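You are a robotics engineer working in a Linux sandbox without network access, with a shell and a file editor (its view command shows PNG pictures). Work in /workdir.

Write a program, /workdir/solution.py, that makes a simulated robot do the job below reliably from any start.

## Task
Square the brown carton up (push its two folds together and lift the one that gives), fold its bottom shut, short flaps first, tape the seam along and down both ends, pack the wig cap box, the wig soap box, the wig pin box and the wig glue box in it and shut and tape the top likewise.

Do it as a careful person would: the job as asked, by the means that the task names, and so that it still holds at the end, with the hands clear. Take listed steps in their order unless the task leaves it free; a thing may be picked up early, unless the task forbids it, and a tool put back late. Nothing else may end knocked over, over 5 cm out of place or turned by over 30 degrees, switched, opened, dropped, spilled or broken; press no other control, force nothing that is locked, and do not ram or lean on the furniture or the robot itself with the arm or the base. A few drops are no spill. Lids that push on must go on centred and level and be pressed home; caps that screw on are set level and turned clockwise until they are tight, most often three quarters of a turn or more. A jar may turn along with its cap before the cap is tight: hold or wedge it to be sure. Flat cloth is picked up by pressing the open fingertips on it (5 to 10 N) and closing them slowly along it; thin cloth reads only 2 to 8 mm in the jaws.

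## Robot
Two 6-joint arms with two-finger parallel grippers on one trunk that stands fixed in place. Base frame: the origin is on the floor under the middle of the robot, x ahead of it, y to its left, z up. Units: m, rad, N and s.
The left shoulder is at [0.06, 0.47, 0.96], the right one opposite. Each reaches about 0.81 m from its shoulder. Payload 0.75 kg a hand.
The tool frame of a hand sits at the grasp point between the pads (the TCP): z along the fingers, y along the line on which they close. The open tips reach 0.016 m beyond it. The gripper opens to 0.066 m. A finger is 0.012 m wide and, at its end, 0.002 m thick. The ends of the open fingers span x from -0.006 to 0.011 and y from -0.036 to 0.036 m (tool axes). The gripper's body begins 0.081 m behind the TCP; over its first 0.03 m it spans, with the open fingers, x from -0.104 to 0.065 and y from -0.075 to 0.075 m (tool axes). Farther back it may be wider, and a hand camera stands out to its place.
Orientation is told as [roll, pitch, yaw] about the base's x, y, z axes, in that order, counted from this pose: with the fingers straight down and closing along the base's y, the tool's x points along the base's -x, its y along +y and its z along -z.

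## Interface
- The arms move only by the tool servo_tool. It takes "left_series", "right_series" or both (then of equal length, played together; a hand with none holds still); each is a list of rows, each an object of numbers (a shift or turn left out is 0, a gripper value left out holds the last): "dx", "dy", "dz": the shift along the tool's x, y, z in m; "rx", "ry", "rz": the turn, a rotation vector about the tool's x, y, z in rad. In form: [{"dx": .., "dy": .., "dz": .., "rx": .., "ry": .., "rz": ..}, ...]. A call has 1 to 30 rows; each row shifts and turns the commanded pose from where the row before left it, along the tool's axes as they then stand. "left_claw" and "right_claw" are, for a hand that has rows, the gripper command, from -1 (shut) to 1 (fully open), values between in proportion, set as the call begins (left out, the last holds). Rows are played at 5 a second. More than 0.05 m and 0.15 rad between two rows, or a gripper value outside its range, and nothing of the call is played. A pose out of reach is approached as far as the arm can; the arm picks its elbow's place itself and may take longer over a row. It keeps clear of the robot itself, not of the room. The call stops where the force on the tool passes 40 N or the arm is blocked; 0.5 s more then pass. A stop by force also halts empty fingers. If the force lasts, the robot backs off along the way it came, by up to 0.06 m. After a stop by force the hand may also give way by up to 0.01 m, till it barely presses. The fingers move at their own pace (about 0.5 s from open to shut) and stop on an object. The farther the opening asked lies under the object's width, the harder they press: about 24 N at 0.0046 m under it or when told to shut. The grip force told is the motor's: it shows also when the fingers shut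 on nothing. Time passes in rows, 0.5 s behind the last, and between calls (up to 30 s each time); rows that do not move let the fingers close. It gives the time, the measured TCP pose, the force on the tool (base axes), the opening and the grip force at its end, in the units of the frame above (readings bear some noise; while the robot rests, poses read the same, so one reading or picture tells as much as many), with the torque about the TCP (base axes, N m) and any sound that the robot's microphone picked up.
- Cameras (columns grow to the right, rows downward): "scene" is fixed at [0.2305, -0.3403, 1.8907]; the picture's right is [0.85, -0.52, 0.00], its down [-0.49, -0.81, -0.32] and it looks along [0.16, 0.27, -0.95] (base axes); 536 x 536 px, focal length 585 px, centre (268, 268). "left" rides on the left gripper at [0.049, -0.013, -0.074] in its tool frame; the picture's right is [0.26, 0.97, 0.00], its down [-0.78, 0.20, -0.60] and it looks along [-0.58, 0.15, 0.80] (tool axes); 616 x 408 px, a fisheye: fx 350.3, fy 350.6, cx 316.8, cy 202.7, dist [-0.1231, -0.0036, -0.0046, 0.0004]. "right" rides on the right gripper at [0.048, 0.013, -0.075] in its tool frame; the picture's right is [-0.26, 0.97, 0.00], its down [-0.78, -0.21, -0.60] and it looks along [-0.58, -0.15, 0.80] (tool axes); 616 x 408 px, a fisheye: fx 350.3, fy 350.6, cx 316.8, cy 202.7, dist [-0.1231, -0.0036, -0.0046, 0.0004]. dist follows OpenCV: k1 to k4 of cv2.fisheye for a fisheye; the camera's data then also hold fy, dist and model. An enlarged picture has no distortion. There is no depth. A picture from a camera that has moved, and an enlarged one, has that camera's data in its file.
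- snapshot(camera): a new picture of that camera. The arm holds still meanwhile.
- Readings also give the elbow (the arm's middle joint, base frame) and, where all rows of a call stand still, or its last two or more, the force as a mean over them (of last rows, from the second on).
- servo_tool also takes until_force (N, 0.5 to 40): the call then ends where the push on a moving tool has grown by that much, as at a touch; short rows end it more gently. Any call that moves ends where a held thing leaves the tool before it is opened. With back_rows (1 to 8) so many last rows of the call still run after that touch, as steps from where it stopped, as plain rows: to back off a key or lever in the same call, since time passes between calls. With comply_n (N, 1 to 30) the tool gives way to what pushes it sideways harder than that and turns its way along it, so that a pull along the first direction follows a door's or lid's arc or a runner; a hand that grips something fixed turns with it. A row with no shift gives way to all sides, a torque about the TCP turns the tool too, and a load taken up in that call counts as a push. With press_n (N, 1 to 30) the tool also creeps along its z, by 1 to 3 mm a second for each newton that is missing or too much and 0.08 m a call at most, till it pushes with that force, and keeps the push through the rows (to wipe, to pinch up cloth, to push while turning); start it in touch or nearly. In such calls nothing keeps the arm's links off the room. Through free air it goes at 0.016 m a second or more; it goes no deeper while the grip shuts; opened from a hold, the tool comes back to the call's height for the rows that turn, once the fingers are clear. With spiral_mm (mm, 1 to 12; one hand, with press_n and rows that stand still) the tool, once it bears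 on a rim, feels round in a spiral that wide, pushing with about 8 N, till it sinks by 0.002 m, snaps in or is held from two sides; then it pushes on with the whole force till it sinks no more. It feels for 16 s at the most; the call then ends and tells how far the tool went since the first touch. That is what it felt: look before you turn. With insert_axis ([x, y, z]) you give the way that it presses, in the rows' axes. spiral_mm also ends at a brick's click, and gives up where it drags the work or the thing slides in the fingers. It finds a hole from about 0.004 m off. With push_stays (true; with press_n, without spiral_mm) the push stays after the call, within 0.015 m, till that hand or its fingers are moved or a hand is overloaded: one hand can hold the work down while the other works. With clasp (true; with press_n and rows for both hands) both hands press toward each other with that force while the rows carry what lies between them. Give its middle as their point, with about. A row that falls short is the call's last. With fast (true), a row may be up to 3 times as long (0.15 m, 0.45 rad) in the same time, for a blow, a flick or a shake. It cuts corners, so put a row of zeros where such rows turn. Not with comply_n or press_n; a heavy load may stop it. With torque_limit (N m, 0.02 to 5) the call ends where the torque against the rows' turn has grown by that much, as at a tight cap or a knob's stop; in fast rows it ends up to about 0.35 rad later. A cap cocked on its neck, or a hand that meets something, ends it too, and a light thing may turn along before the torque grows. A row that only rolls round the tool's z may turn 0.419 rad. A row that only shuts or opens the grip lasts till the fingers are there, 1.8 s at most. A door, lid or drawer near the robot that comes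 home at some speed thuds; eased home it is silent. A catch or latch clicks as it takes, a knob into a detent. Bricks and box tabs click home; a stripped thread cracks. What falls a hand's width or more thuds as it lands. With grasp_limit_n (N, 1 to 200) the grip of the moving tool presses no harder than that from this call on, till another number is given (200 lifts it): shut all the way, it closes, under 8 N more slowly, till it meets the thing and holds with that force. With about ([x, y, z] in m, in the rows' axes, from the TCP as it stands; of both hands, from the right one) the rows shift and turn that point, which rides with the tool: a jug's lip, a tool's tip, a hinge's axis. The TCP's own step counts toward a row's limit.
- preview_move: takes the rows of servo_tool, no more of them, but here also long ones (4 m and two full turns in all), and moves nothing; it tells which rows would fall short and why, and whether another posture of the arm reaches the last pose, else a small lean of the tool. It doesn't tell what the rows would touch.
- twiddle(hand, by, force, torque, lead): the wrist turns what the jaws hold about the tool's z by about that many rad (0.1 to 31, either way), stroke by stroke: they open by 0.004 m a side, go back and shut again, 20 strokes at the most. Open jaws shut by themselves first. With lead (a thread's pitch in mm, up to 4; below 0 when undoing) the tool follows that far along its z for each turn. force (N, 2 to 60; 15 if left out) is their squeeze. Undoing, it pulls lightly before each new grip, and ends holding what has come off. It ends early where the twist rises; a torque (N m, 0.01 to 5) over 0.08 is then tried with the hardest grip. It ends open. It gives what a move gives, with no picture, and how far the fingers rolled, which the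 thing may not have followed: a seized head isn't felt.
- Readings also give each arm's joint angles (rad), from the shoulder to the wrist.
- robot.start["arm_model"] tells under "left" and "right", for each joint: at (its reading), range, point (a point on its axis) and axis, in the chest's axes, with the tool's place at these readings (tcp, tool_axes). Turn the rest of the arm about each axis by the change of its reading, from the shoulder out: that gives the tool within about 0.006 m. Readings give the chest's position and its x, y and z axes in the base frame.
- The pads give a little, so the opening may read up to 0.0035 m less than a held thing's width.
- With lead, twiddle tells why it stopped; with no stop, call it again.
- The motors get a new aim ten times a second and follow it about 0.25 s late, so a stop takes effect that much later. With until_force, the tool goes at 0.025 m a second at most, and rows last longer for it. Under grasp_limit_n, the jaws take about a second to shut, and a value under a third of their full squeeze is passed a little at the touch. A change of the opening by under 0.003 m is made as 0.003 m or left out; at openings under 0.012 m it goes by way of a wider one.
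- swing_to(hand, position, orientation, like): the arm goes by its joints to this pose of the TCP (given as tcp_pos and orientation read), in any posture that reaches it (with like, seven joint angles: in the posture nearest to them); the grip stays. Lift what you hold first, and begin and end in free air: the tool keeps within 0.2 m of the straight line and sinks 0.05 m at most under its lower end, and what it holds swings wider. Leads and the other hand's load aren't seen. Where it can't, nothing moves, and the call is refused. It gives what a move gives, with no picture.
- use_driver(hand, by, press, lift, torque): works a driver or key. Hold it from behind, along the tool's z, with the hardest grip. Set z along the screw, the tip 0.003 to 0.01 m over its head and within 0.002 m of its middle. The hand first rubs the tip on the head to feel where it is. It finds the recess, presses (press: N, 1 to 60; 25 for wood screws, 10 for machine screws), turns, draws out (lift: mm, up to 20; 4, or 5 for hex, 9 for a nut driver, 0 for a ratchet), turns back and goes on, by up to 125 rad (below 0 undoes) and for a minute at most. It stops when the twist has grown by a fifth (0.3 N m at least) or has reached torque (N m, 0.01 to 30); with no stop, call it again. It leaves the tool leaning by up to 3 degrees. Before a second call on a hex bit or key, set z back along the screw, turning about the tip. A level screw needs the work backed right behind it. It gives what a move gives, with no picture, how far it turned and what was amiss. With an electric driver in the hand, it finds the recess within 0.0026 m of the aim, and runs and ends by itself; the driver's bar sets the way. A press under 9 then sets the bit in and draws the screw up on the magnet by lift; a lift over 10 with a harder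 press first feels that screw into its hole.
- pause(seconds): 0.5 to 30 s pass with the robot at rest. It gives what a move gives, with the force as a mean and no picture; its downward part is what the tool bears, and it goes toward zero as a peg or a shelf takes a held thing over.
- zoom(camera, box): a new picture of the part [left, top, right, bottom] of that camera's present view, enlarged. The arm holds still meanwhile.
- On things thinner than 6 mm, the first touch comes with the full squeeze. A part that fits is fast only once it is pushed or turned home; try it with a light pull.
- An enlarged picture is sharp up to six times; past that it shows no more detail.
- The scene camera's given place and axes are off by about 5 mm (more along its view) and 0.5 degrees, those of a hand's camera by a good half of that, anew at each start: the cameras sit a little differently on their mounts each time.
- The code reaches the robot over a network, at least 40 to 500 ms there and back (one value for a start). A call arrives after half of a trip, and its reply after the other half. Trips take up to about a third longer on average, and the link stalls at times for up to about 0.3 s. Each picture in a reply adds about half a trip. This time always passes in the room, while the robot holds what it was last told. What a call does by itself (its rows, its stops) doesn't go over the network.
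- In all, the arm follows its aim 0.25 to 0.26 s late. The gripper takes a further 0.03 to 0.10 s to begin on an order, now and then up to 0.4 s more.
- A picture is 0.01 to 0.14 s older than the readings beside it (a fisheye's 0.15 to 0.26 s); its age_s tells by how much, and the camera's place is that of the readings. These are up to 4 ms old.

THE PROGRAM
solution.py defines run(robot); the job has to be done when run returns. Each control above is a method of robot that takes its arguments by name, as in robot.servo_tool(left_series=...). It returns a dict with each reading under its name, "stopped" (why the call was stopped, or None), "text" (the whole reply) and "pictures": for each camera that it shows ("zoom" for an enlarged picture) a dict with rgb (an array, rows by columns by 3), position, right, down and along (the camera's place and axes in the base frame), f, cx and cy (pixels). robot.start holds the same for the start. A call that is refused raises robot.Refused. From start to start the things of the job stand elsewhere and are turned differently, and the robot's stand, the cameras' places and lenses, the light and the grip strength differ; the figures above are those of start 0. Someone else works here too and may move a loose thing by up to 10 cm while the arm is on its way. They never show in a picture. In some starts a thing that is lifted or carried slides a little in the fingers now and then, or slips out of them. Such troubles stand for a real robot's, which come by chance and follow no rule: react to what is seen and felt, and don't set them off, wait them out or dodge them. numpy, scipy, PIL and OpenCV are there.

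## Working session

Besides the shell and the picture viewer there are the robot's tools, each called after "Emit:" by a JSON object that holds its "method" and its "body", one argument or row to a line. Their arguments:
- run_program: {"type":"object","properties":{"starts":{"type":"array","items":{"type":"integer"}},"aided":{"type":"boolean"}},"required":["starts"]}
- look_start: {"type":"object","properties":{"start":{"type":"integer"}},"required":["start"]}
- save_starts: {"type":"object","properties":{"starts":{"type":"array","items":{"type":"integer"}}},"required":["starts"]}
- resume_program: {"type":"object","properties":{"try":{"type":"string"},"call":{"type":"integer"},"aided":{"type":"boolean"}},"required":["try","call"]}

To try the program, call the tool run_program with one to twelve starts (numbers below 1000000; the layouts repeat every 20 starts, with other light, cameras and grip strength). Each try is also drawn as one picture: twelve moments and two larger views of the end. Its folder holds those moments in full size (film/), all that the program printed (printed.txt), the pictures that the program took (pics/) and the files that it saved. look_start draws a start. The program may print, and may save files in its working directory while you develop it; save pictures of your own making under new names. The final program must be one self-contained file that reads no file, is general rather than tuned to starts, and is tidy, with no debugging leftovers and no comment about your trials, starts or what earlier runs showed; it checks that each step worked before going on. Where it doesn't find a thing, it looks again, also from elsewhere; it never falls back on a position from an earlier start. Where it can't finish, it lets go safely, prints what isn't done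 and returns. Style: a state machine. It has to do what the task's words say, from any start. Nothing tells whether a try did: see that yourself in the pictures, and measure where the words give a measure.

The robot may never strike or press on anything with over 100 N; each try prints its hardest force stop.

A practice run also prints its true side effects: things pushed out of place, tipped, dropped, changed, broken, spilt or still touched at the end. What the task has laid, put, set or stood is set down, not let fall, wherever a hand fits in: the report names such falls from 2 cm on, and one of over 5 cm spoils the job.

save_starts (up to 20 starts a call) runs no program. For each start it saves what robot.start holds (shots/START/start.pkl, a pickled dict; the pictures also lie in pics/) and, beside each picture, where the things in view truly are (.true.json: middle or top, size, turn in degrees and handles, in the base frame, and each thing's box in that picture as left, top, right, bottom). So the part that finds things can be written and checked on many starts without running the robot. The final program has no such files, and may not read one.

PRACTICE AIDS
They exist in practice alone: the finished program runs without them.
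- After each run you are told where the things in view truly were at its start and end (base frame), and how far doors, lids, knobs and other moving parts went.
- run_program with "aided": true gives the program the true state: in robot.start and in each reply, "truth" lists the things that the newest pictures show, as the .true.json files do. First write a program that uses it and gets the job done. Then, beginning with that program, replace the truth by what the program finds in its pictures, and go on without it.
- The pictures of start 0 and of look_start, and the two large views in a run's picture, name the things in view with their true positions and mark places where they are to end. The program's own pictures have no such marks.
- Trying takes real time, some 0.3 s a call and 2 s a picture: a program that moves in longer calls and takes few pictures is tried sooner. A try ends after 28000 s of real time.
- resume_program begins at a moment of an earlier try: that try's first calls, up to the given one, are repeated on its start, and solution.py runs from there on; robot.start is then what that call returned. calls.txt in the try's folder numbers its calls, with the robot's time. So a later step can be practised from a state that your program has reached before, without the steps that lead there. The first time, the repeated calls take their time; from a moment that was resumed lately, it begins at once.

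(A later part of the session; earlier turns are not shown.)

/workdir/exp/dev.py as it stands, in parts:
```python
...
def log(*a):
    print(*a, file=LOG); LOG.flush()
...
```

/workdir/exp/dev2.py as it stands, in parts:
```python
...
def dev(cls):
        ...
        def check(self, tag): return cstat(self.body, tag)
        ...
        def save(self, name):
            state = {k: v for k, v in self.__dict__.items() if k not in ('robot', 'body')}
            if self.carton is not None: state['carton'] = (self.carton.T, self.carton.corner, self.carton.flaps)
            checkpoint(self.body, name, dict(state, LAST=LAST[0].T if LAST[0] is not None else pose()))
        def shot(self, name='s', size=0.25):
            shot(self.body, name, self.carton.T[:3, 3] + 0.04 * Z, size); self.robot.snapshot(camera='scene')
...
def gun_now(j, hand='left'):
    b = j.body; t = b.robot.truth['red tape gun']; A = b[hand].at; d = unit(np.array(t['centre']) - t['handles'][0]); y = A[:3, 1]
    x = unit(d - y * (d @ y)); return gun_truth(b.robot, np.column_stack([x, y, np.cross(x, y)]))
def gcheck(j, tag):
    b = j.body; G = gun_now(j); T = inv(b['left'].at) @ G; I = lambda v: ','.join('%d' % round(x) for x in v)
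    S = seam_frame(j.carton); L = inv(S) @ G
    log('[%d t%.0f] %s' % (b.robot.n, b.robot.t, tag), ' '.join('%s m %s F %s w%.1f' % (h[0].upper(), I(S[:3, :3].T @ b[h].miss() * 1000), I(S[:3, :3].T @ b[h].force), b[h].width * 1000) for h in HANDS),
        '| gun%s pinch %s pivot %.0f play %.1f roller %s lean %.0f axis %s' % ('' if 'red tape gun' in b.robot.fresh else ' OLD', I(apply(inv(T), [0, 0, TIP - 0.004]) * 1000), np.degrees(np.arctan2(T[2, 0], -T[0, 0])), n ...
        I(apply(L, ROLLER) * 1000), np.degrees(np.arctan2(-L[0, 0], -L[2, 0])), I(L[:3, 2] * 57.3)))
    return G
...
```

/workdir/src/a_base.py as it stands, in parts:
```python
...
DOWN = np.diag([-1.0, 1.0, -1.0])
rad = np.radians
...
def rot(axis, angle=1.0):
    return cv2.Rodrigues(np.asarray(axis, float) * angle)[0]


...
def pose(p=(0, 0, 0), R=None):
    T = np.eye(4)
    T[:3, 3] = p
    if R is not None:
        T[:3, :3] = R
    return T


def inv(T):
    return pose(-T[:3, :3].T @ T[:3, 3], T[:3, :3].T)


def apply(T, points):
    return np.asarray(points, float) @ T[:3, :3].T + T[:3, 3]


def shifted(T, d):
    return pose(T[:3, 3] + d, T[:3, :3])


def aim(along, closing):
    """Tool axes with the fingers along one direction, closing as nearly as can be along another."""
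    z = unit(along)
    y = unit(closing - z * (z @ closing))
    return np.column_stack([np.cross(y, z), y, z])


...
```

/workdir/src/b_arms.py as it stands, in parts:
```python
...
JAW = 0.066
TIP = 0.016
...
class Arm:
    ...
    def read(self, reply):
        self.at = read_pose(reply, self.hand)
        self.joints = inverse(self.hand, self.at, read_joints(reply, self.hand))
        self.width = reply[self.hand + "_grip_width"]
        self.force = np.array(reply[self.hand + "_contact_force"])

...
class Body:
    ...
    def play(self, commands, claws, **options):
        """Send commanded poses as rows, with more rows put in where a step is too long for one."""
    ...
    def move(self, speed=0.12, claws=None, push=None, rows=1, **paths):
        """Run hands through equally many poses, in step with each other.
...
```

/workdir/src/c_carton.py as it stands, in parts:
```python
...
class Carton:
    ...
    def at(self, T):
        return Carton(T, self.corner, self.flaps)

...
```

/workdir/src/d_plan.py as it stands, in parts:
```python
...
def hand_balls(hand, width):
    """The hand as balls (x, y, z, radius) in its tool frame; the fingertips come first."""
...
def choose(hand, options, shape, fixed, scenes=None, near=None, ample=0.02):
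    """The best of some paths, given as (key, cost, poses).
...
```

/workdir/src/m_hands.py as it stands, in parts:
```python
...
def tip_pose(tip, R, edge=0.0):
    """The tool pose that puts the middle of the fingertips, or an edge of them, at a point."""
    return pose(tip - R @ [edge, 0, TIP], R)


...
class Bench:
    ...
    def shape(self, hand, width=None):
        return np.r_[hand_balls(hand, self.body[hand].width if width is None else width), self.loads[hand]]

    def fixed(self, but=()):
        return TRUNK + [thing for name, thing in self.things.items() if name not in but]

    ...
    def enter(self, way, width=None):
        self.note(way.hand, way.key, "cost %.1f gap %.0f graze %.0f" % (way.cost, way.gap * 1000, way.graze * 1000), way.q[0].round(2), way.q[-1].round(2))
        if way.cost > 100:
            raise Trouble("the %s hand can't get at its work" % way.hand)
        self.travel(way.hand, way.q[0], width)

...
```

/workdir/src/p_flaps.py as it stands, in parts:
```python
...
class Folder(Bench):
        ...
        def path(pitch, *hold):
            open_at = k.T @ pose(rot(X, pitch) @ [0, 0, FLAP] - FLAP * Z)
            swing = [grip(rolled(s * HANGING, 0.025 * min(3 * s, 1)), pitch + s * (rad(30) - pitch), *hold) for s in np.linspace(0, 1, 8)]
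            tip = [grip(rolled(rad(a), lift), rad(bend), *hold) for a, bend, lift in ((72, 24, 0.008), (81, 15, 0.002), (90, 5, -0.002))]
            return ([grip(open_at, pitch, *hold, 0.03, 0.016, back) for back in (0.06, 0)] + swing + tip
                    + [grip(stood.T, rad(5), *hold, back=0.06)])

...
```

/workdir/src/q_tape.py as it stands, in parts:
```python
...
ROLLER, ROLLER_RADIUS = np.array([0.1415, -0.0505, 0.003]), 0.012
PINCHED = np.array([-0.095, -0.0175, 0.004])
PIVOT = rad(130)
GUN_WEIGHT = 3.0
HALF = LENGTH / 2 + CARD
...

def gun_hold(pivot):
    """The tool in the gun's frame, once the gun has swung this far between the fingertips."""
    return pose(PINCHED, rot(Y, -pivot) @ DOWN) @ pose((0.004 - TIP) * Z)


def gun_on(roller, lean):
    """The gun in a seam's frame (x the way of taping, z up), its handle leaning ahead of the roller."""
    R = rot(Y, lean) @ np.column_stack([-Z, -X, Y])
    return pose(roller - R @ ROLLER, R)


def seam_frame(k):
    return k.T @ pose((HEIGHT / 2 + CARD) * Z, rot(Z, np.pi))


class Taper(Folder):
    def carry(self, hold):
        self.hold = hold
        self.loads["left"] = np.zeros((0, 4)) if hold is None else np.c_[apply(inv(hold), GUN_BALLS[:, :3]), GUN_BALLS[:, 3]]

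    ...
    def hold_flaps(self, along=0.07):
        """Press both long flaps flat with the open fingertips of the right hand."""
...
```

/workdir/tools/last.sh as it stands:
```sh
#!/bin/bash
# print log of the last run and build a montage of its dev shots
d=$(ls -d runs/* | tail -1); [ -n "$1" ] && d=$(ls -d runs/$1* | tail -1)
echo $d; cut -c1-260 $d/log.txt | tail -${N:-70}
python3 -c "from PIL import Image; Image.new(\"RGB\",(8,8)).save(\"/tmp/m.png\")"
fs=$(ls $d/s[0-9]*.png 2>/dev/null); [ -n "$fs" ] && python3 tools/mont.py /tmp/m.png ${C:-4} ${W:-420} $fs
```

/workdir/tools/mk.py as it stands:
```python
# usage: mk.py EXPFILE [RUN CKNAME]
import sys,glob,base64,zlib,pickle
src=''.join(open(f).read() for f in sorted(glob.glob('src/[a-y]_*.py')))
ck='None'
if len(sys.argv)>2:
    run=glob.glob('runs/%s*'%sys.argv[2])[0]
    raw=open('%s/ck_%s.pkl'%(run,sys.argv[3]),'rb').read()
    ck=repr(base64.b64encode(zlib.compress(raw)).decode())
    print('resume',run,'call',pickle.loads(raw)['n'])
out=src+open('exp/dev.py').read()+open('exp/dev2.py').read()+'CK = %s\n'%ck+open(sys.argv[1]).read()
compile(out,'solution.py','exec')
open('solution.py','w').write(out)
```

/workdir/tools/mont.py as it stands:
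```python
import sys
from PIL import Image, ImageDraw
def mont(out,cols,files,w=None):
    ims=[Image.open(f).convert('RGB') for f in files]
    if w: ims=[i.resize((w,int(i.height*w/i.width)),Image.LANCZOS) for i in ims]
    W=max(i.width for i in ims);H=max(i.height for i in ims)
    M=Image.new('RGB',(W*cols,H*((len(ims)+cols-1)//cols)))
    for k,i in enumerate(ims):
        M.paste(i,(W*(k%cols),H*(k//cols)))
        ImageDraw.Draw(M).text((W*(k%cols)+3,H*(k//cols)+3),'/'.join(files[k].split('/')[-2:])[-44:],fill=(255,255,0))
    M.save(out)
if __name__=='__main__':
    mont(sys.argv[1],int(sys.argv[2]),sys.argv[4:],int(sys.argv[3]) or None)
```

```bash
cd /workdir
cut -c1-250 runs/061_start9/log.txt | grep -v "^     carton" | head -90; cut -c1-250 runs/059_start9/log.txt | tail -15
```

```text
    right (35, -1) cost 0.3 gap 98 graze inf [ 1.22  0.48  1.16 -0.33  0.97  0.6 ] [ 1.22  0.54  1.33 -0.4   0.76  0.71]
    travel right 1.3 2
    left 0 cost 0.6 gap 55 graze inf [-0.31  0.09  1.55 -0.42  0.92  0.68] [-1.74  0.72  1.08  1.16  1.6  -0.62]
    travel left 2.2 3
[104 t183] -155,-50,0 F0,0 L m -1,0,-1 F -11,18,1 w22.0 R m -1,-4,-2 F -3,-4,22 w51.9 | gun pinch -38,-20,15 pivot 132 play -4.9 roller -141,-14,-36 lean -5 axis -4,57,-2
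off [ 0.0143 -0.0141  0.014 ]
== checkpoint ready 106
[107 t185] -119,-50,0 F1.2,0 L m -1,-1,3 F -4,0,3 w22.0 R m -1,-4,-2 F -2,-3,23 w51.9 | gun pinch -39,-20,16 pivot 131 play -4.0 roller -127,0,-49 lean -3 axis -2,57,-1
[108 t186] -113,-50,0 F2.4,0 L m -2,0,0 F -11,14,-2 w22.0 R m -1,-4,-2 F -1,-3,24 w51.9 | gun pinch -40,-20,15 pivot 130 play -2.9 roller -126,6,-53 lean -2 axis -5,57,0
[109 t188] -107,-50,0 F3.6,0 L m -1,0,1 F -13,17,0 w22.3 R m -1,-4,-2 F -1,-2,23 w51.9 | gun pinch -39,-20,15 pivot 129 play -1.0 roller -126,8,-53 lean 1 axis -4,57,1
[110 t189] -101,-50,0 F4,0 L m 0,0,1 F -9,11,-6 w22.6 R m -1,-4,-2 F -1,-2,23 w51.9 | gun pinch -40,-20,15 pivot 128 play 0.8 roller -126,14,-55 lean 2 axis -4,57,3
[111 t190] -95,-50,0 F4,0 L m -2,0,1 F -14,18,-1 w22.9 R m -1,-4,-2 F 0,-3,23 w51.9 | gun pinch -40,-20,16 pivot 128 play 2.0 roller -127,9,-56 lean 4 axis -1,57,2
[112 t191] -89,-50,0 F4,0 L m -4,0,2 F -15,19,-1 w23.2 R m -1,-4,-2 F 1,-2,23 w51.9 | gun pinch -41,-19,16 pivot 128 play 2.0 roller -126,8,-56 lean 5 axis -1,57,2
[113 t193] -83,-50,0 F4,0 L m -3,0,3 F -13,19,-1 w24.1 R m -1,-4,-2 F 1,-2,22 w51.9 | gun pinch -41,-20,16 pivot 129 play 3.9 roller -126,4,-56 lean 7 axis 2,57,1
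[114 t194] -77,-50,0 F4,0 L m -7,-1,3 F -16,17,0 w24.1 R m -1,-4,-2 F 1,-1,22 w51.9 | gun pinch -42,-20,17 pivot 129 play 3.3 roller -124,4,-56 lean 7 axis 2,57,1
[115 t196] -71,-50,0 F4,0 L m -9,-1,4 F -15,18,-1 w24.9 R m -1,-4,-2 F 1,-2,22 w51.9 | gun pinch -42,-20,16 pivot 130 play 4.9 roller -125,0,-55 lean 9 axis 5,57,0
  .. call 116 servo_tool ['heard: rip, rip']
[116 t198] -67,-5,0 F4,0 L m -8,-1,1 F -10,1,-15 w25.8 R m -1,-4,-2 F 1,-1,21 w51.9 | gun pinch -43,-18,18 pivot 132 play 6.7 roller -128,-10,-14 lean 10 axis 9,56,-3
  .. call 117 servo_tool ['heard: rip']
[117 t199] -71,18,0 F2,0 L m -2,-1,5 F 2,-11,-11 w24.9 R m -1,-4,-2 F 2,-1,22 w52.2 | gun pinch -42,-18,18 pivot 129 play 4.8 roller -109,1,13 lean 6 axis 5,57,1
  .. call 118 servo_tool ['heard: rip']
[118 t200] -65,16,0 F1,3 L m 1,0,3 F -7,16,10 w22.0 R m -1,-4,-2 F 1,-1,22 w52.2 | gun pinch -45,-18,18 pivot 129 play -5.2 roller -60,6,14 lean -5 axis -4,57,1
  .. call 119 servo_tool ['heard: rip']
[119 t201] -75,12,0 F0,8 L m 1,1,-4 F 0,-1,11 w23.2 R m -1,-3,-2 F 2,-2,20 w52.2 | gun pinch -43,-16,20 pivot 131 play -10.4 roller -50,-5,11 lean -12 axis 3,57,0
  .. call 120 servo_tool ['heard: rip']
[120 t203] -45,12,0 F0,8 L m -1,1,-4 F -7,14,10 w23.2 R m -1,-3,-2 F 3,0,20 w52.2 | gun pinch -44,-16,19 pivot 130 play -10.5 roller -23,1,10 lean -11 axis -1,57,0
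  .. call 124 servo_tool ['heard: rip, rip, rip, snap']
[124 t212] 100,12,8 F0,8 L m 3,3,-16 F -4,-12,-7 w23.2 R m 1,-3,5 F 1,2,25 w0.0 | gun pinch -47,-19,20 pivot 131 play -10.6 roller 126,-5,-10 lean -3 axis -6,57,-3
== checkpoint corner 124
[125 t214] 115,18,30 F0,0 L m 1,1,3 F -13,-14,-13 w22.9 R m 1,-3,5 F 2,2,25 w0.0 | gun pinch -51,-18,21 pivot 131 play -9.8 roller 135,-4,-3 lean 20 axis -3,57,0
[126 t216] 140,18,62 F0,0 L m 0,-2,0 F -22,-17,-8 w22.9 R m 1,-3,5 F 2,3,24 w0.0 | gun pinch -55,-16,19 pivot 132 play -9.8 roller 147,-8,-27 lean 51 axis -3,57,0
[127 t218] 140,-28,62 F0,0 L m 1,-1,1 F 4,4,1 w22.9 R m 1,-3,5 F 3,2,25 w0.0 | gun pinch -55,-16,19 pivot 132 play -10.0 roller 149,-8,-72 lean 51 axis -3,57,0
[130 t220] 125,-28,62 F-0,0 L m 1,-1,2 F 23,18,-7 w22.9 R m 1,-3,5 F 4,2,24 w0.0 | gun pinch -55,-17,20 pivot 132 play -10.0 roller 134,-8,-71 lean 51 axis -3,57,0
[131 t221] 119,-28,62 F-1.2,0 L m 0,0,3 F 17,13,-8 w22.9 R m 1,-3,5 F 3,1,23 w0.0 | gun pinch -55,-16,20 pivot 133 play -9.4 roller 126,-9,-70 lean 52 axis -3,57,0
[132 t222] 113,-28,62 F-2.4,0 L m 4,-2,3 F 16,10,-8 w23.2 R m 1,-3,5 F 4,2,23 w0.0 | gun pinch -55,-17,20 pivot 132 play -9.9 roller 127,-7,-72 lean 50 axis -3,57,1
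[133 t224] 107,-28,62 F-3.6,0 L m 2,-1,4 F 23,16,-5 w24.4 R m 0,-3,5 F 10,0,21 w0.0 | gun pinch -56,-18,21 pivot 134 play -12.8 roller 129,-10,-79 lean 47 axis -10,56,5
[134 t225] 101,-28,62 F-4,0 L m 4,0,4 F 25,16,-6 w24.9 R m 0,-3,5 F 8,1,21 w0.0 | gun pinch -56,-18,21 pivot 136 play -14.1 roller 129,-12,-83 lean 45 axis -13,56,6
[135 t226] 95,-28,62 F-4,0 L m 8,-2,6 F 27,15,-5 w24.9 R m 0,-2,5 F 7,0,21 w0.0 | gun pinch -56,-19,21 pivot 136 play -14.1 roller 129,-11,-82 lean 45 axis -13,55,7
[136 t227] 89,-28,62 F-4,0 L m 12,-3,6 F 29,16,-5 w24.9 R m -1,-2,5 F 6,0,20 w0.0 | gun pinch -57,-19,21 pivot 135 play -14.4 roller 128,-10,-83 lean 44 axis -12,56,7
[137 t228] 83,-28,62 F-4,0 L m 10,-2,7 F 26,14,-4 w25.2 R m -3,2,5 F 5,0,19 w0.0 | gun pinch -57,-19,21 pivot 136 play -14.5 roller 121,-12,-83 lean 44 axis -14,55,7
[138 t230] 77,-28,62 F-4,0 L m 13,-3,10 F 30,14,-3 w26.1 R m -3,2,5 F 5,0,20 w0.0 | gun pinch -57,-20,22 pivot 137 play -15.9 roller 122,-10,-83 lean 43 axis -15,54,9
[139 t232] 73,-30,62 F-4,0 L m 0,1,6 F 16,12,-6 w25.2 R m -3,2,5 F 5,0,20 w0.0 | gun pinch -60,-20,23 pivot 154 play -17.3 roller 120,-68,-82 lean 41 axis -28,50,-3
[140 t233] 69,-32,62 F-4,0 L m 0,0,5 F 21,13,-5 w25.2 R m -3,2,5 F 4,0,20 w0.0 | gun pinch -60,-19,23 pivot 157 play -16.8 roller 118,-79,-81 lean 41 axis -30,49,-5
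[141 t234] 71,-35,52 F-4,0 L m 1,0,7 F 18,14,-2 w24.9 R m -3,2,5 F 4,0,20 w0.0 | gun pinch -60,-20,23 pivot 157 play -17.3 roller 128,-79,-70 lean 31 axis -29,49,-10
[142 t235] 73,-35,44 F-4,0 L m 0,0,6 F 18,15,-1 w24.9 R m -3,2,5 F 3,2,22 w0.0 | gun pinch -59,-21,24 pivot 157 play -17.6 roller 133,-79,-60 lean 22 axis -27,49,-14
[143 t237] 160,-30,30 F0,0 L m 2,-2,7 F -7,-6,-11 w22.6 R m -3,2,5 F 2,1,21 w0.0 | gun pinch -55,-19,27 pivot 136 play -10.1 roller 181,-26,-49 lean 19 axis -4,57,-4
[144 t239] 160,30,10 F0,0 L m 1,-1,2 F 2,1,-11 w22.6 R m -3,2,5 F 3,1,20 w0.0 | gun pinch -52,-17,27 pivot 135 play -9.7 roller 180,-28,21 lean 0 axis 1,57,-5
[145 t241] 120,120,0 F0,0 L m 1,0,1 F -3,-19,-20 w22.3 R m -3,2,5 F 2,1,21 w0.0 | gun pinch -49,-16,26 pivot 134 play -10.2 roller 142,-21,119 lean -10 axis 0,57,-4
[146 t243] right off L 320,64,1228 m -1,0,2 F -9,15,-20 w22 R 372,23,995 m 3,-2,-1 F -1,-1,-9 w0
== checkpoint taped 147
[149 t247]  L 424,157,1208 m -1,-1,2 F -3,1,-2 w22 R 215,-20,963 m 0,1,0 F 5,17,-3 w66
     carton 371,118,866 ex az42 el0 ez 0,0,-100 corner 87.5 bottom 51,93,51,94 top 1,0,2,0 (err 1 n9)
    travel right 0.5 2
    left 0 cost 0.3 gap 23 graze inf [-0.25 -0.09  2.41  0.    0.82 -0.18] [-0.25  0.14  2.47 -0.    0.53 -0.18]
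    travel left 0.5 2
[81 t152] gripped L m 2,-1,0 F -4,4,-3 w22.3 R m 2,0,-2 F -6,7,4 w0.0 | gun pinch -97,-17,4 pivot -0 play 2.4 roller -291,-69,-145 lean 90 axis 0,0,57
[82 t155] lifted L m 2,-1,-2 F -9,11,-2 w21.7 R m 2,-1,-2 F -5,6,2 w0.0 | gun pinch -100,-20,10 pivot 95 play -2.1 roller -298,-41,-79 lean 24 axis -38,28,32
[83 t158] loose L m 2,-2,-1 F -5,3,-8 w22.0 R m 2,-1,-2 F -5,5,3 w0.0 | gun pinch -104,-18,10 pivot 133 play -4.9 roller -183,-144,-120 lean -6 axis -39,42,-3
0.9999999999999999
[86 t162] above L m 0,-1,2 F -3,0,2 w21.7 R m 2,-1,-2 F -4,4,1 w0.0 | gun pinch -108,-19,12 pivot 134 play -4.4 roller -166,-178,-156 lean 4 axis -42,39,-3
[87 t164] standing L m -2,4,16 F 1,2,24 w22.0 R m 3,-1,-2 F -4,3,1 w0.0 | gun pinch -108,-20,12 pivot 137 play -4.5 roller -168,-178,-163 lean 4 axis -41,40,-4
[88 t165] open L m 0,1,0 F 2,3,6 w25.8 R m 3,-1,-2 F -3,4,2 w0.0 | gun pinch -91,-20,20 pivot 130 play -5.6 roller -169,-172,-165 lean 6 axis -37,43,0
[89 t167] slid L m 0,1,1 F 1,2,8 w26.1 R m 3,-1,-2 F -3,5,1 w0.0 | gun pinch -48,-23,18 pivot 130 play -7.7 roller -170,-170,-165 lean 5 axis -40,41,0
[92 t169] shut L m -1,0,0 F -1,1,5 w22.6 R m 3,-1,-2 F -3,4,1 w0.0 | gun pinch -46,-21,18 pivot 130 play -7.7 roller -170,-169,-165 lean 5 axis -40,41,0
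[93 t171] lifted L m -1,-1,-2 F -1,2,-15 w22.6 R m 3,-1,-2 F -2,4,2 w0.0 | gun pinch -46,-20,17 pivot 130 play -7.8 roller -168,-167,-123 lean 4 axis -41,40,0
== checkpoint gun 95
```

```bash
cd /workdir && python3 - <<'EOF'
s=open('src/q_tape.py').read()
s=s.replace('''PIVOT = rad(130)
''','''CHOKED = np.array([-0.046, -0.019, 0.016])
PIVOT = rad(130)
HANGS, TRAILS, LEADS = rad(-4.5), rad(3), rad(-11)
''')
s=s.replace('''def gun_hold(pivot):
    """The tool in the gun's frame, once the gun has swung this far between the fingertips."""
    return pose(PINCHED, rot(Y, -pivot) @ DOWN) @ pose((0.004 - TIP) * Z)
''','''def gun_hold(pivot, pinch=PINCHED, play=0.0):
    """The tool in the gun's frame, once the gun has swung this far between the fingertips and tipped in its play."""
    return pose(pinch, rot(Z, -play) @ rot(Y, -pivot) @ DOWN) @ pose((0.004 - TIP) * Z)
''')
s+='''
    def hold_side(self):
        """Move the right hand out of the gun's way, and pin the carton down beside the seam."""
        S = seam_frame(self.carton)
        lane = [(S @ pose([0.1, 0, 0.15]), np.array([0.25, 0.032, 0.15]))]
        options = []
        for out in (20, 30, 40, 50):
            for ahead in (0, 15, 30, 45):
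                for spin in range(0, 360, 45):
                    R = rot(Y, rad(ahead)) @ rot(X, rad(-out)) @ DOWN @ rot(Z, rad(spin))
                    side = S @ tip_pose(np.array([0.06, 0.058, 0.0]), R)
                    options.append(((out, ahead, spin), (out / 50) ** 2 + (ahead / 60) ** 2, [shifted(side, 0.03 * Z), side]))
        way = choose("right", options, hand_balls("right", 0), self.fixed() + lane, None, self.body["right"].joints, 0.03)
        self.body.move(0.08, right=shifted(self.body["right"].goal, 0.03 * Z), push={"right": 0 * Z})
        self.body.move(0.12, {"right": 0.0}, right=way.path[0])
        self.body.move(0.05, right=shifted(way.path[1], 0.004 * Z), push={"right": -9 * Z})

    def gun_at(self, s, z, lean, play):
        """The left hand's pose that puts the roller's axle at a place along the seam and over the carton's top."""
        return seam_frame(self.carton) @ gun_on(np.array([s, 0, z]) - self.drift, rad(lean)) @ gun_hold(PIVOT, CHOKED, play)

    def roll(self, *stations, speed=0.05):
        """Take the roller through stations (s, z, lean, play, push along, push down); tells what was heard."""
        ahead = seam_frame(self.carton)[:3, 0]
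        self.body.move(speed, rows=2, left=[self.gun_at(*at[:4]) for at in stations],
                       push={"left": [(GUN_WEIGHT - at[5]) * Z + at[4] * ahead for at in stations]})
        self.gcheck(str(np.round(stations[-1], 3).tolist()))
        return str(self.body.reply.get("heard"))

    def bear(self, s, way, z, lean, play, free):
        """Press the roller on an end wall till the load spreads the fingers; gives the place that it was sent to."""
        for depth in np.arange(0, 0.037, 0.006):
            self.roll((s + way * depth, z, lean, play, way * 3.5, 0))
            if self.body["left"].width > free + 0.0016:
                break
        return s + way * depth

    def lay_tape(self):
        """Roll the tape up the far wall, along the seam and down the near wall, and cut it there."""
        end, top = HALF + ROLLER_RADIUS, ROLLER_RADIUS
        self.drift = np.zeros(3)
        self.hold_flaps()
        stations = ((-end - 0.03, 0.03, 5, HANGS), (-end - 0.03, -0.045, 5, HANGS), (0, top, 25, TRAILS), (end, top, 25, TRAILS), (end, -0.05, 50, LEADS))
        self.enter(choose("left", [(0, 0, [self.gun_at(*at) for at in stations])], self.shape("left"), self.fixed(), None, self.body["left"].joints))
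        self.roll((-end - 0.01, 0.03, 5, HANGS, 0, 0))
        self.aim_roller([-end - 0.01, 0, 0.03], (1, 1, 1))
        free = self.body["left"].width
        self.roll((-end - 0.025, 0.02, 5, HANGS, 0, 0), (-end - 0.025, -0.043, 5, HANGS, 0, 0), speed=0.08)
        self.save("ready")
        s = self.bear(-end - 0.008, 1, -0.043, 5, TRAILS, free)
        heard = self.roll((s, -0.005, 15, TRAILS, 3.5, 0), speed=0.03)
        s = -HALF
        heard = self.roll(*[(s - 0.008 * np.cos(a), 0.008 * np.sin(a), 15 + 10 * np.sin(a), TRAILS, 3 * np.cos(a), 6 * np.sin(a)) for a in rad([0, 30, 60, 90])],
                          (-0.085, top, 25, TRAILS, 0, 7), speed=0.03)
        self.aim_roller([-0.085, 0, top], (1, 1, 0))
        self.roll((-0.045, top, 25, TRAILS, 0, 7))
        self.hold_side()
        self.roll((0.06, top, 25, TRAILS, 0, 7))
        self.aim_roller([0.06, 0, top], (1, 1, 0))
        self.roll((HALF - 0.004, top, 25, TRAILS, 0, 7))
        self.save("corner")
        self.roll((HALF, top + 0.015, 25, HANGS, 0, 0), (end + 0.015, top + 0.005, 52, LEADS, 0, 0), speed=0.1)
        self.aim_roller([end + 0.015, 0, top + 0.005], (1, 1, 1))
        self.roll((end + 0.015, -0.004, 52, LEADS, 0, 0))
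        s = self.bear(end, -1, -0.004, 52, LEADS, free)
        heard = self.roll((s, -0.042, 52, LEADS, -3.5, 0), speed=0.03)
        for lean in (44, 38, 32):
            if "snap" in self.roll((s, -0.042, lean, LEADS, -3.5, 0), speed=0.1):
                break
        self.roll((end + 0.035, -0.035, 35, LEADS, 0, 0), (end + 0.035, 0.03, 20, HANGS, 0, 0), (HALF, 0.08, 5, HANGS, 0, 0), speed=0.1)
        self.body.move(0.08, right=shifted(self.body["right"].goal, 0.06 * Z), push={"right": 0 * Z})
'''
open('src/q_tape.py','w').write(s)
EOF
cat >> exp/dev2.py <<'EOF'
def aim_roller(j, want, mask):
    j.robot.snapshot(camera='right')
    err = apply(inv(seam_frame(j.carton)) @ gun_now(j), ROLLER) - want
    j.drift = j.drift + err * mask; log('   drift', (j.drift * 1000).round())
Taper.aim_roller = aim_roller
def tape_view(j):
    b = j.body; S = seam_frame(j.carton)
    b.move(0.15, left=j.gun_at(-0.02, 0.1, 0, HANGS))
    V = S @ tip_pose(np.array([0.2, 0.0, 0.03]), rot(Y, rad(35)) @ aim(-Z, -Y))
    b.move(right=V, claws=dict(right=JAW)); shot(b, 'r', cam='right'); j.check('')
    shot(b, 's', S[:3, 3], 0.2)
EOF
cat > exp/t12.py <<'EOF'
def run(robot):
    j = dev(Taper)(robot); b = j.body; r = j.robot
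    r.snapshot(camera='scene')
    j.carry(gun_hold(PIVOT, CHOKED, HANGS))
    j.lay_tape()
    j.save('taped')
    tape_view(j)
EOF
python3 tools/mk.py exp/t12.py 059 gun
```

```text
resume runs/059_start9 call 95
```

Emit:
{"method": "resume_program", "body": {
  "try": "059_start9",
  "call": 95,
  "aided": true
}}

```text
start 9: the program crashed; ended at 207 s after 22 calls; force stops 1, the hardest at 40 N; side effects: pc gun is still touched; picture: runs/062_start9/film.png
truly, at the start (base frame, m): brown carton middle [0.4, 0.165, 0.742], turned -90.0 degrees; wig cap box middle [0.278, -0.202, 0.761], turned -97.0 degrees; brown carton inside top [0.355, 0.165, 0.818], turned -90.0 degrees; wig soap box middle [0.364, -0.209, 0.76], turned -95.0 degrees; wig pin box middle [0.446, -0.216, 0.758], turned -94.0 degrees; wig glue box middle [0.517, -0.222, 0.759], turned -92.0 degrees; brown carton left bottom flap middle [0.315, 0.2, 0.748], turned to 0.0 degrees (shut 90.0, open 0.0); brown carton front bottom flap middle [0.311, 0.165, 0.742], turned to 0.0 degrees (shut 90.0, open 0.0); brown carton left wall middle [0.4, 0.2, 0.748], turned to 2.0 degrees (shut 90.0, open 0.0); brown carton back bottom flap middle [0.311, 0.015, 0.751], turned to 0.0 degrees (shut 90.0, open 0.0); order tray middle [0.398, -0.212, 0.745], turned -95.0 degrees; brown carton back wall middle [0.4, 0.015, 0.751], turned to 178.0 degrees (shut 90.0, open 0.0); brown carton left top flap middle [0.485, 0.2, 0.748], turned to 0.0 degrees (shut 90.0, open 0.0); brown carton front top flap middle [0.489, 0.165, 0.742], turned to 0.0 degrees (shut 90.0, open 0.0); brown carton back top flap middle [0.489, 0.015, 0.751], turned to 0.0 degrees (shut 90.0, open 0.0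); red tape gun middle [0.401, 0.418, 0.773], turned -4.0 degrees
truly, at the end (base frame, m): brown carton middle [0.32, 0.178, 0.866], turned -138.0 degrees; wig cap box middle [0.278, -0.202, 0.761], turned -97.0 degrees; wig soap box middle [0.364, -0.209, 0.76], turned -95.0 degrees; wig pin box middle [0.446, -0.216, 0.758], turned -94.0 degrees; wig glue box middle [0.517, -0.222, 0.759], turned -92.0 degrees; brown carton right bottom flap middle [0.316, 0.069, 0.91], turned to 94.5 degrees (shut 90.0, open 0.0); red tape gun middle [0.385, 0.132, 1.078], turned 72.0 degrees; brown carton right wall middle [0.288, 0.044, 0.866], turned to 87.9 degrees (shut 90.0, open 0.0); brown carton front bottom flap middle [0.346, 0.149, 0.917], turned to 90.4 degrees (shut 90.0, open 0.0); brown carton back bottom flap middle [0.4, 0.083, 0.941], turned to 51.2 degrees (shut 90.0, open 0.0); brown carton back wall middle [0.42, 0.061, 0.866], turned to 92.1 degrees (shut 90.0, open 0.0); brown carton right top flap middle [0.287, 0.044, 0.782], turned to -0.0 degrees (shut 90.0, open 0.0); brown carton left bottom flap middle [0.424, 0.17, 0.911], turned to 93.4 degrees (shut 90.0, open 0.0); brown carton front top flap middle [0.321, 0.178, 0.778], turned to 0.3 degrees (shut 90.0, open 0.0); brown carton back top flap middle [0.419, 0.062, 0.778], turned to 2.3 degrees (shut 90.0, open 0.0); brown carton left wall middle [0.453, 0.194, 0.866], turned to 87.9 degrees (shut 90.0, open 0.0)
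truly, parts that move: brown carton left bottom flap turns from 90 (shut) to 0 (open) degrees: 0 at the start, 0 to 93.7 on the way, 93.4 at the end; brown carton front bottom flap turns from 90 (shut) to 0 (open) degrees: 0 at the start, 0 to 90.4 on the way, 90.4 at the end; brown carton left wall turns from 90 (shut) to 0 (open) degrees: 2 at the start, 2 to 87.9 on the way, 87.9 at the end; brown carton back bottom flap turns from 90 (shut) to 0 (open) degrees: 0 at the start, 0 to 87.4 on the way, 51.2 at the end; brown carton back wall turns from 90 (shut) to 0 (open) degrees: 178 at the start, 92.1 to 178 on the way, 92.1 at the end; brown carton left top flap turns from 90 (shut) to 0 (open) degrees: 0 at the start, 0 to 0 on the way, 0 at the end; brown carton front top flap turns from 90 (shut) to 0 (open) degrees: 0 at the start, 0 to 4.4 on the way, 0.3 at the end; brown carton back top flap turns from 90 (shut) to 0 (open) degrees: 0 at the start, 0 to 2.3 on the way, 2.3 at the end
Traceback (most recent call last):
  File "solution.py", line 1070, in run
    j.lay_tape()
    ~~~~~~~~~~^^
  File "solution.py", line 880, in lay_tape
    self.hold_side()
    ~~~~~~~~~~~~~~^^
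  File "solution.py", line 838, in hold_side
    self.body.move(0.12, {"right": 0.0}, right=way.path[0])
    ~~~~~~~~~~~~~~^^^^^^^^^^^^^^^^^^^^^^^^^^^^^^^^^^^^^^^^^
  File "solution.py", line 280, in move
    self.play(commands, claws or {})
    ~~~~~~~~~^^^^^^^^^^^^^^^^^^^^^^^
  File "solution.py", line 249, in play
    raise Trouble("the move was stopped: %s" % self.reply["stopped"])
<run_path>.Trouble: the move was stopped: stopped in row 7 (right hand): the force on the tool passed its limit at 40 N (the readings are from after the stop); the commanded pose is now the measured one
```

```bash
cd /workdir && N=80 C=2 W=600 tools/last.sh | sed 's/R m [-0-9,]* F [-0-9,]* w[0-9.]* //'
```

```text
runs/062_start9
    right (35, -1) cost 0.3 gap 98 graze inf [ 1.22  0.48  1.16 -0.33  0.97  0.6 ] [ 1.22  0.54  1.33 -0.4   0.76  0.71]
    travel right 1.3 2
    left 0 cost 0.5 gap 80 graze inf [-0.46  0.05  1.37 -0.14  1.02  0.48] [-1.69  0.66  1.13  1.18  1.57 -0.58]
    travel left 2.4 2
[102 t183] [-0.136, 0.03, 5.0, -0.079, 0.0, 0.0] L m 0,0,1 F -7,19,6 w22.6 | gun pinch -40,-18,16 pivot 128 play -7.4 roller -125,5,37 lean 2 axis 2,57,2
   drift [11.  5.  7.]
[104 t185] [-0.15, -0.043, 5.0, -0.079, 0.0, 0.0] L m 0,-1,2 F -1,2,3 w22.6 | gun pinch -40,-19,16 pivot 127 play -7.8 roller -150,4,-41 lean 2 axis -1,57,3
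== checkpoint ready 104
[105 t186] [-0.134, -0.043, 5.0, 0.052, 3.5, 0.0] L m 1,0,2 F 6,-15,-10 w22.0 | gun pinch -40,-19,15 pivot 127 play -3.2 roller -126,5,-40 lean -0 axis -1,57,3
[106 t187] [-0.128, -0.043, 5.0, 0.052, 3.5, 0.0] L m 0,0,1 F -12,17,0 w22.0 | gun pinch -40,-19,15 pivot 127 play -2.3 roller -125,7,-42 lean 1 axis -3,57,3
[107 t188] [-0.122, -0.043, 5.0, 0.052, 3.5, 0.0] L m -1,0,2 F -12,18,0 w22.3 | gun pinch -40,-19,15 pivot 127 play -1.3 roller -124,5,-43 lean 2 axis -1,57,3
  .. call 108 servo_tool ['heard: rip']
[108 t189] [-0.116, -0.043, 5.0, 0.052, 3.5, 0.0] L m -1,0,2 F -14,17,1 w22.6 | gun pinch -41,-19,15 pivot 128 play 0.2 roller -125,5,-44 lean 4 axis -1,57,3
[109 t190] [-0.11, -0.043, 5.0, 0.052, 3.5, 0.0] L m -3,0,2 F -13,17,1 w22.9 | gun pinch -41,-19,16 pivot 128 play 1.8 roller -126,5,-44 lean 6 axis -1,57,3
[110 t192] [-0.104, -0.043, 5.0, 0.052, 3.5, 0.0] L m -4,-1,2 F -14,18,0 w23.2 | gun pinch -41,-19,15 pivot 127 play 2.5 roller -126,4,-45 lean 7 axis 0,57,3
[111 t193] [-0.098, -0.043, 5.0, 0.052, 3.5, 0.0] L m -6,-1,2 F -12,17,-1 w23.8 | gun pinch -41,-20,16 pivot 128 play 2.7 roller -124,0,-44 lean 8 axis 2,57,2
  .. call 112 servo_tool ['heard: rip']
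[112 t196] [-0.098, -0.005, 15.0, 0.052, 3.5, 0.0] L m -7,-2,0 F -9,3,-11 w24.1 | gun pinch -43,-18,17 pivot 129 play 3.4 roller -125,-7,-9 lean 18 axis 2,57,0
[113 t200] [-0.085, 0.012, 25.0, 0.052, 0.0, 7.0] L m -15,0,-11 F -11,-3,-11 w24.4 | gun pinch -48,-16,18 pivot 130 play 3.4 roller -124,-17,-4 lean 29 axis 3,57,-4
   drift [-28. -12.   7.]
[115 t203] [-0.045, 0.012, 25.0, 0.052, 0.0, 7.0] L m -4,2,-3 F -6,-13,-1 w27.8 | gun pinch -50,-14,20 pivot 137 play 9.3 roller -51,-23,13 lean 34 axis 10,54,-15
  .. call 117 servo_tool ['stopped in row 7 (right hand): the force on the tool passed its limit at 40 N (the readings are from after the stop); the commanded pose is now the measured one']
```

```bash
cd /workdir && python3 - <<'EOF'
s=open('src/q_tape.py').read()
a=s.index("    def bear(self")
s=s[:a]+'''    def bear(self, s, way, z, lean, play):
        """Press the roller on an end wall till the tape takes or the load spreads the fingers; gives where it was sent."""
        least = self.body["left"].width
        for depth in np.arange(0, 0.037, 0.006):
            heard = self.roll((s + way * depth, z, lean, play, way * 3.5, 0))
            least = min(least, self.body["left"].width)
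            if "rip" in heard or self.body["left"].width > least + 0.0014:
                break
        return s + way * (depth + 0.005)

    def lay_tape(self):
        """Roll the tape up the far wall, along the seam and down the near wall, and cut it there."""
        end, top = HALF + ROLLER_RADIUS, ROLLER_RADIUS
        self.drift = np.zeros(3)
        self.hold_flaps()
        stations = ((-end - 0.03, 0.03, 0, HANGS), (-end - 0.03, -0.045, 0, HANGS), (0, top, 0, LEADS), (end, top, 0, LEADS), (end, -0.05, 50, LEADS))
        self.enter(choose("left", [(0, 0, [self.gun_at(*at) for at in stations])], self.shape("left"), self.fixed(), None, self.body["left"].joints))
        self.roll((-end - 0.01, 0.03, 0, HANGS, 0, 0))
        self.aim_roller([-end - 0.01, 0, 0.03], (1, 1, 1))
        self.roll((-end - 0.02, 0.02, 0, HANGS, 0, 0), (-end - 0.02, -0.043, 0, HANGS, 0, 0), speed=0.08)
        self.save("ready")
        s = self.bear(-end - 0.004, 1, -0.043, 6, TRAILS)
        heard = self.roll((s, 0.0, 6, TRAILS, 3.5, 0), speed=0.03)
        self.roll((-end, 0.002, 0, HANGS, 0, 0), (-end, 0.022, 0, HANGS, 0, 0), (-HALF + 0.005, 0.022, 0, HANGS, 0, 0))
        self.aim_roller([-HALF + 0.005, 0, 0.022], (1, 1, 1))
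        self.roll((-HALF + 0.005, top, -2, HANGS, 0, 6))
        self.roll((-0.045, top, -2, LEADS, 0, 7))
        self.aim_roller([-0.045, 0, top], (1, 1, 0))
        self.hold_side()
        self.roll((0.06, top, 0, LEADS, 0, 7))
        self.aim_roller([0.06, 0, top], (1, 1, 0))
        self.roll((HALF - 0.008, top, 2, LEADS, 0, 6))
        self.save("corner")
        self.roll((HALF - 0.008, top + 0.015, 15, LEADS, 0, 0), (end + 0.012, top + 0.008, 52, LEADS, 0, 0), speed=0.1)
        self.aim_roller([end + 0.012, 0, top + 0.008], (1, 1, 1))
        self.roll((end + 0.012, -0.004, 52, LEADS, 0, 0))
        s = self.bear(end, -1, -0.004, 52, LEADS)
        heard = self.roll((s, -0.042, 52, LEADS, -3.5, 0), speed=0.03)
        for lean in (44, 38, 32):
            if "snap" in self.roll((s, -0.042, lean, LEADS, -3.5, 0), speed=0.1):
                break
        self.roll((end + 0.035, -0.035, 35, LEADS, 0, 0), (end + 0.035, 0.03, 20, HANGS, 0, 0), (HALF, 0.08, 5, HANGS, 0, 0), speed=0.1)
        self.body.move(0.08, right=shifted(self.body["right"].goal, 0.06 * Z), push={"right": 0 * Z})
'''
s=s.replace("rad(-4.5), rad(3), rad(-11)","rad(-6), rad(1), rad(-10.5)")
open('src/q_tape.py','w').write(s)
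EOF
python3 tools/mk.py exp/t12.py 059 gun
```

```text
resume runs/059_start9 call 95
```

Emit:
{"method": "resume_program", "body": {
  "try": "059_start9",
  "call": 95,
  "aided": true
}}

```text
start 9: the program ran to its end; ended at 233 s after 41 calls; force stops 0; side effects: pc gun is still touched; picture: runs/063_start9/film.png
truly, at the start (base frame, m): brown carton middle [0.4, 0.165, 0.742], turned -90.0 degrees; wig cap box middle [0.278, -0.202, 0.761], turned -97.0 degrees; brown carton inside top [0.355, 0.165, 0.818], turned -90.0 degrees; wig soap box middle [0.364, -0.209, 0.76], turned -95.0 degrees; wig pin box middle [0.446, -0.216, 0.758], turned -94.0 degrees; wig glue box middle [0.517, -0.222, 0.759], turned -92.0 degrees; brown carton left bottom flap middle [0.315, 0.2, 0.748], turned to 0.0 degrees (shut 90.0, open 0.0); brown carton front bottom flap middle [0.311, 0.165, 0.742], turned to 0.0 degrees (shut 90.0, open 0.0); brown carton left wall middle [0.4, 0.2, 0.748], turned to 2.0 degrees (shut 90.0, open 0.0); brown carton back bottom flap middle [0.311, 0.015, 0.751], turned to 0.0 degrees (shut 90.0, open 0.0); order tray middle [0.398, -0.212, 0.745], turned -95.0 degrees; brown carton back wall middle [0.4, 0.015, 0.751], turned to 178.0 degrees (shut 90.0, open 0.0); brown carton left top flap middle [0.485, 0.2, 0.748], turned to 0.0 degrees (shut 90.0, open 0.0); brown carton front top flap middle [0.489, 0.165, 0.742], turned to 0.0 degrees (shut 90.0, open 0.0); brown carton back top flap middle [0.489, 0.015, 0.751], turned to 0.0 degrees (shut 90.0, open 0.0); red tape gun middle [0.401, 0.418, 0.773], turned -4.0 degrees
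truly, at the end (base frame, m): brown carton middle [0.321, 0.18, 0.866], turned -138.0 degrees; wig cap box middle [0.278, -0.202, 0.761], turned -97.0 degrees; brown carton inside top [0.373, 0.123, 0.911], turned -138.0 degrees; wig soap box middle [0.364, -0.209, 0.76], turned -95.0 degrees; wig pin box middle [0.446, -0.216, 0.758], turned -94.0 degrees; wig glue box middle [0.517, -0.222, 0.759], turned -92.0 degrees; red tape gun middle [0.406, 0.157, 1.156], turned -25.0 degrees; brown carton right wall middle [0.287, 0.046, 0.866], turned to 87.5 degrees (shut 90.0, open 0.0); brown carton right bottom flap middle [0.316, 0.07, 0.91], turned to 94.5 degrees (shut 90.0, open 0.0); brown carton right top flap middle [0.287, 0.046, 0.782], turned to -0.0 degrees (shut 90.0, open 0.0); brown carton back bottom flap middle [0.394, 0.09, 0.917], turned to 90.4 degrees (shut 90.0, open 0.0); brown carton front bottom flap middle [0.347, 0.152, 0.917], turned to 90.3 degrees (shut 90.0, open 0.0); brown carton back wall middle [0.419, 0.061, 0.866], turned to 92.5 degrees (shut 90.0, open 0.0); brown carton left bottom flap middle [0.424, 0.171, 0.911], turned to 92.6 degrees (shut 90.0, open 0.0); brown carton back top flap middle [0.419, 0.062, 0.778], turned to 0.9 degrees (shut 90.0, open 0.0); brown carton front top flap middle [0.322, 0.179, 0.778], turned to 1.4 degrees (shut 90.0, open 0.0)
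truly, parts that move: brown carton left bottom flap turns from 90 (shut) to 0 (open) degrees: 0 at the start, 0 to 92.7 on the way, 92.6 at the end; brown carton front bottom flap turns from 90 (shut) to 0 (open) degrees: 0 at the start, 0 to 90.4 on the way, 90.3 at the end; brown carton left wall turns from 90 (shut) to 0 (open) degrees: 2 at the start, 2 to 87.5 on the way, 87.5 at the end; brown carton back bottom flap turns from 90 (shut) to 0 (open) degrees: 0 at the start, 0 to 90.4 on the way, 90.4 at the end; brown carton back wall turns from 90 (shut) to 0 (open) degrees: 178 at the start, 92.5 to 178 on the way, 92.5 at the end; brown carton left top flap turns from 90 (shut) to 0 (open) degrees: 0 at the start, 0 to 0 on the way, 0 at the end; brown carton front top flap turns from 90 (shut) to 0 (open) degrees: 0 at the start, 0 to 7.2 on the way, 1.4 at the end; brown carton back top flap turns from 90 (shut) to 0 (open) degrees: 0 at the start, -4.5 to 0.9 on the way, 0.9 at the end
```

```bash
cd /workdir && N=80 C=2 W=600 tools/last.sh | sed 's/R m [-0-9,]* F [-0-9,]* w[0-9.]* //'
```

```text
runs/063_start9
    right (35, -1) cost 0.3 gap 98 graze inf [ 1.22  0.48  1.16 -0.33  0.97  0.6 ] [ 1.22  0.54  1.33 -0.4   0.76  0.71]
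    travel right 1.3 2
    left 0 cost 0.5 gap 77 graze inf [-0.39  0.09  1.33 -0.24  1.06  0.53] [-1.69  0.66  1.13  1.18  1.57 -0.58]
    travel left 2.7 2
[103 t184] [-0.136, 0.03, 0.0, -0.105, 0.0, 0.0] L m -1,0,0 F -9,18,4 w22.6 | gun pinch -39,-17,16 pivot 128 play -7.3 roller -130,4,37 lean -1 axis 3,57,2
   drift [5. 4. 7.]
[105 t187] [-0.146, -0.043, 0.0, -0.105, 0.0, 0.0] L m -1,-1,3 F 0,2,3 w22.6 | gun pinch -39,-20,16 pivot 127 play -6.8 roller -148,4,-41 lean -1 axis 0,57,3
== checkpoint ready 105
[106 t188] [-0.13, -0.043, 6.0, 0.017, 3.5, 0.0] L m 0,0,3 F -11,18,0 w22.0 | gun pinch -41,-20,15 pivot 127 play -2.8 roller -127,7,-42 lean 4 axis -3,57,3
[107 t189] [-0.124, -0.043, 6.0, 0.017, 3.5, 0.0] L m -1,-1,2 F -11,16,0 w22.0 | gun pinch -41,-20,15 pivot 127 play -1.6 roller -126,6,-43 lean 5 axis -1,57,3
[108 t190] [-0.118, -0.043, 6.0, 0.017, 3.5, 0.0] L m -2,0,2 F -12,17,0 w22.3 | gun pinch -41,-19,16 pivot 127 play -0.2 roller -126,5,-43 lean 7 axis 0,57,3
  .. call 109 servo_tool ['heard: rip']
[109 t192] [-0.112, -0.043, 6.0, 0.017, 3.5, 0.0] L m -2,0,2 F -12,18,1 w22.9 | gun pinch -41,-19,15 pivot 127 play 1.4 roller -126,6,-44 lean 8 axis 0,57,3
  .. call 110 servo_tool ['heard: rip, rip']
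[110 t194] [-0.106, 0.0, 6.0, 0.017, 3.5, 0.0] L m -2,-1,5 F -5,0,-11 w23.2 | gun pinch -41,-19,16 pivot 128 play 1.8 roller -122,5,1 lean 9 axis -1,57,3
[111 t196] [-0.108, 0.022, 0.0, -0.105, 0.0, 0.0] L m -2,-1,1 F -9,19,4 w21.7 | gun pinch -42,-18,15 pivot 127 play -4.1 roller -121,7,18 lean 2 axis -3,57,3
   drift [-7. 12.  3.]
[113 t198] [-0.108, 0.012, -2.0, -0.105, 0.0, 6.0] L m -5,-1,0 F -6,14,10 w21.7 | gun pinch -42,-18,15 pivot 127 play -4.2 roller -112,0,11 lean 0 axis -3,57,3
  .. call 114 servo_tool ['heard: rip']
[114 t200] [-0.045, 0.012, -2.0, -0.183, 0.0, 7.0] L m -3,0,2 F -4,13,13 w21.7 | gun pinch -44,-17,16 pivot 129 play -5.0 roller -57,-4,10 lean 4 axis -2,57,2
   drift [-19.   8.   3.]
  .. call 119 servo_tool ['heard: rip, rip']
[119 t208] [0.06, 0.012, 0.0, -0.183, 0.0, 7.0] L m -4,2,3 F -6,-10,1 w21.7 | gun pinch -46,-17,17 pivot 131 play -4.8 roller 57,-6,10 lean 6 axis -2,57,0
   drift [-22.   1.   3.]
  .. call 121 servo_tool ['heard: rip']
[121 t210] [0.106, 0.012, 2.0, -0.183, 0.0, 6.0] L m -3,1,3 F -8,-10,0 w21.7 | gun pinch -46,-18,17 pivot 131 play -4.7 roller 105,-1,10 lean 8 axis -3,57,0
== checkpoint corner 121
[122 t213] [0.138, 0.02, 52.0, -0.183, 0.0, 0.0] L m -1,-1,2 F -26,-19,-12 w21.7 | gun pinch -51,-14,15 pivot 131 play -3.9 roller 144,-3,25 lean 58 axis -2,57,1
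   drift [-14.  -1.   7.]
[124 t215] [0.138, -0.004, 52.0, -0.183, 0.0, 0.0] L m 0,0,2 F 28,21,-1 w21.7 | gun pinch -52,-15,15 pivot 131 play -4.1 roller 136,0,-2 lean 58 axis -2,57,1
[125 t216] [0.126, -0.004, 52.0, -0.183, -3.5, 0.0] L m -2,1,6 F 28,19,-1 w22.0 | gun pinch -53,-15,16 pivot 131 play -5.4 roller 126,-1,-3 lean 56 axis -2,57,1
[126 t217] [0.12, -0.004, 52.0, -0.183, -3.5, 0.0] L m -2,1,4 F 27,19,-3 w22.6 | gun pinch -53,-16,16 pivot 130 play -8.6 roller 128,2,-14 lean 52 axis -1,57,1
[127 t218] [0.114, -0.004, 52.0, -0.183, -3.5, 0.0] L m -1,0,3 F 27,19,-3 w22.9 | gun pinch -54,-15,16 pivot 130 play -9.5 roller 126,2,-17 lean 51 axis -1,57,1
  .. call 128 servo_tool ['heard: rip']
[128 t219] [0.108, -0.004, 52.0, -0.183, -3.5, 0.0] L m 3,-2,4 F 28,18,-2 w22.9 | gun pinch -53,-15,17 pivot 130 play -9.6 roller 126,1,-18 lean 50 axis 0,57,1
  .. call 129 servo_tool ['heard: rip']
[129 t221] [0.102, -0.042, 52.0, -0.183, -3.5, 0.0] L m 4,-3,3 F 8,-1,1 w24.1 | gun pinch -55,-17,17 pivot 132 play -11.4 roller 126,-1,-62 lean 48 axis -6,57,5
  .. call 130 servo_tool ['heard: snap']
[130 t222] [0.102, -0.042, 44.0, -0.183, -3.5, 0.0] L m 3,-3,1 F 24,16,-4 w24.6 | gun pinch -54,-19,17 pivot 133 play -12.1 roller 128,-4,-62 lean 40 axis -9,56,5
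[131 t226] [0.114, 0.08, 5.0, -0.105, 0.0, 0.0] L m 1,0,2 F 1,1,-11 w22.9 | gun pinch -49,-18,19 pivot 130 play -8.8 roller 142,4,74 lean 2 axis -5,57,1
== checkpoint taped 132
[135 t232]  L 400,138,1212 m -2,1,2 F -6,7,-15 w22 R 215,-23,962 m 0,-2,-1 F 3,9,-3 w66
     carton 370,121,866 ex az42 el-0 ez 0,0,-100 corner 87.5 bottom 90,93,90,94 top 1,0,1,0 (err 1 n9)
```

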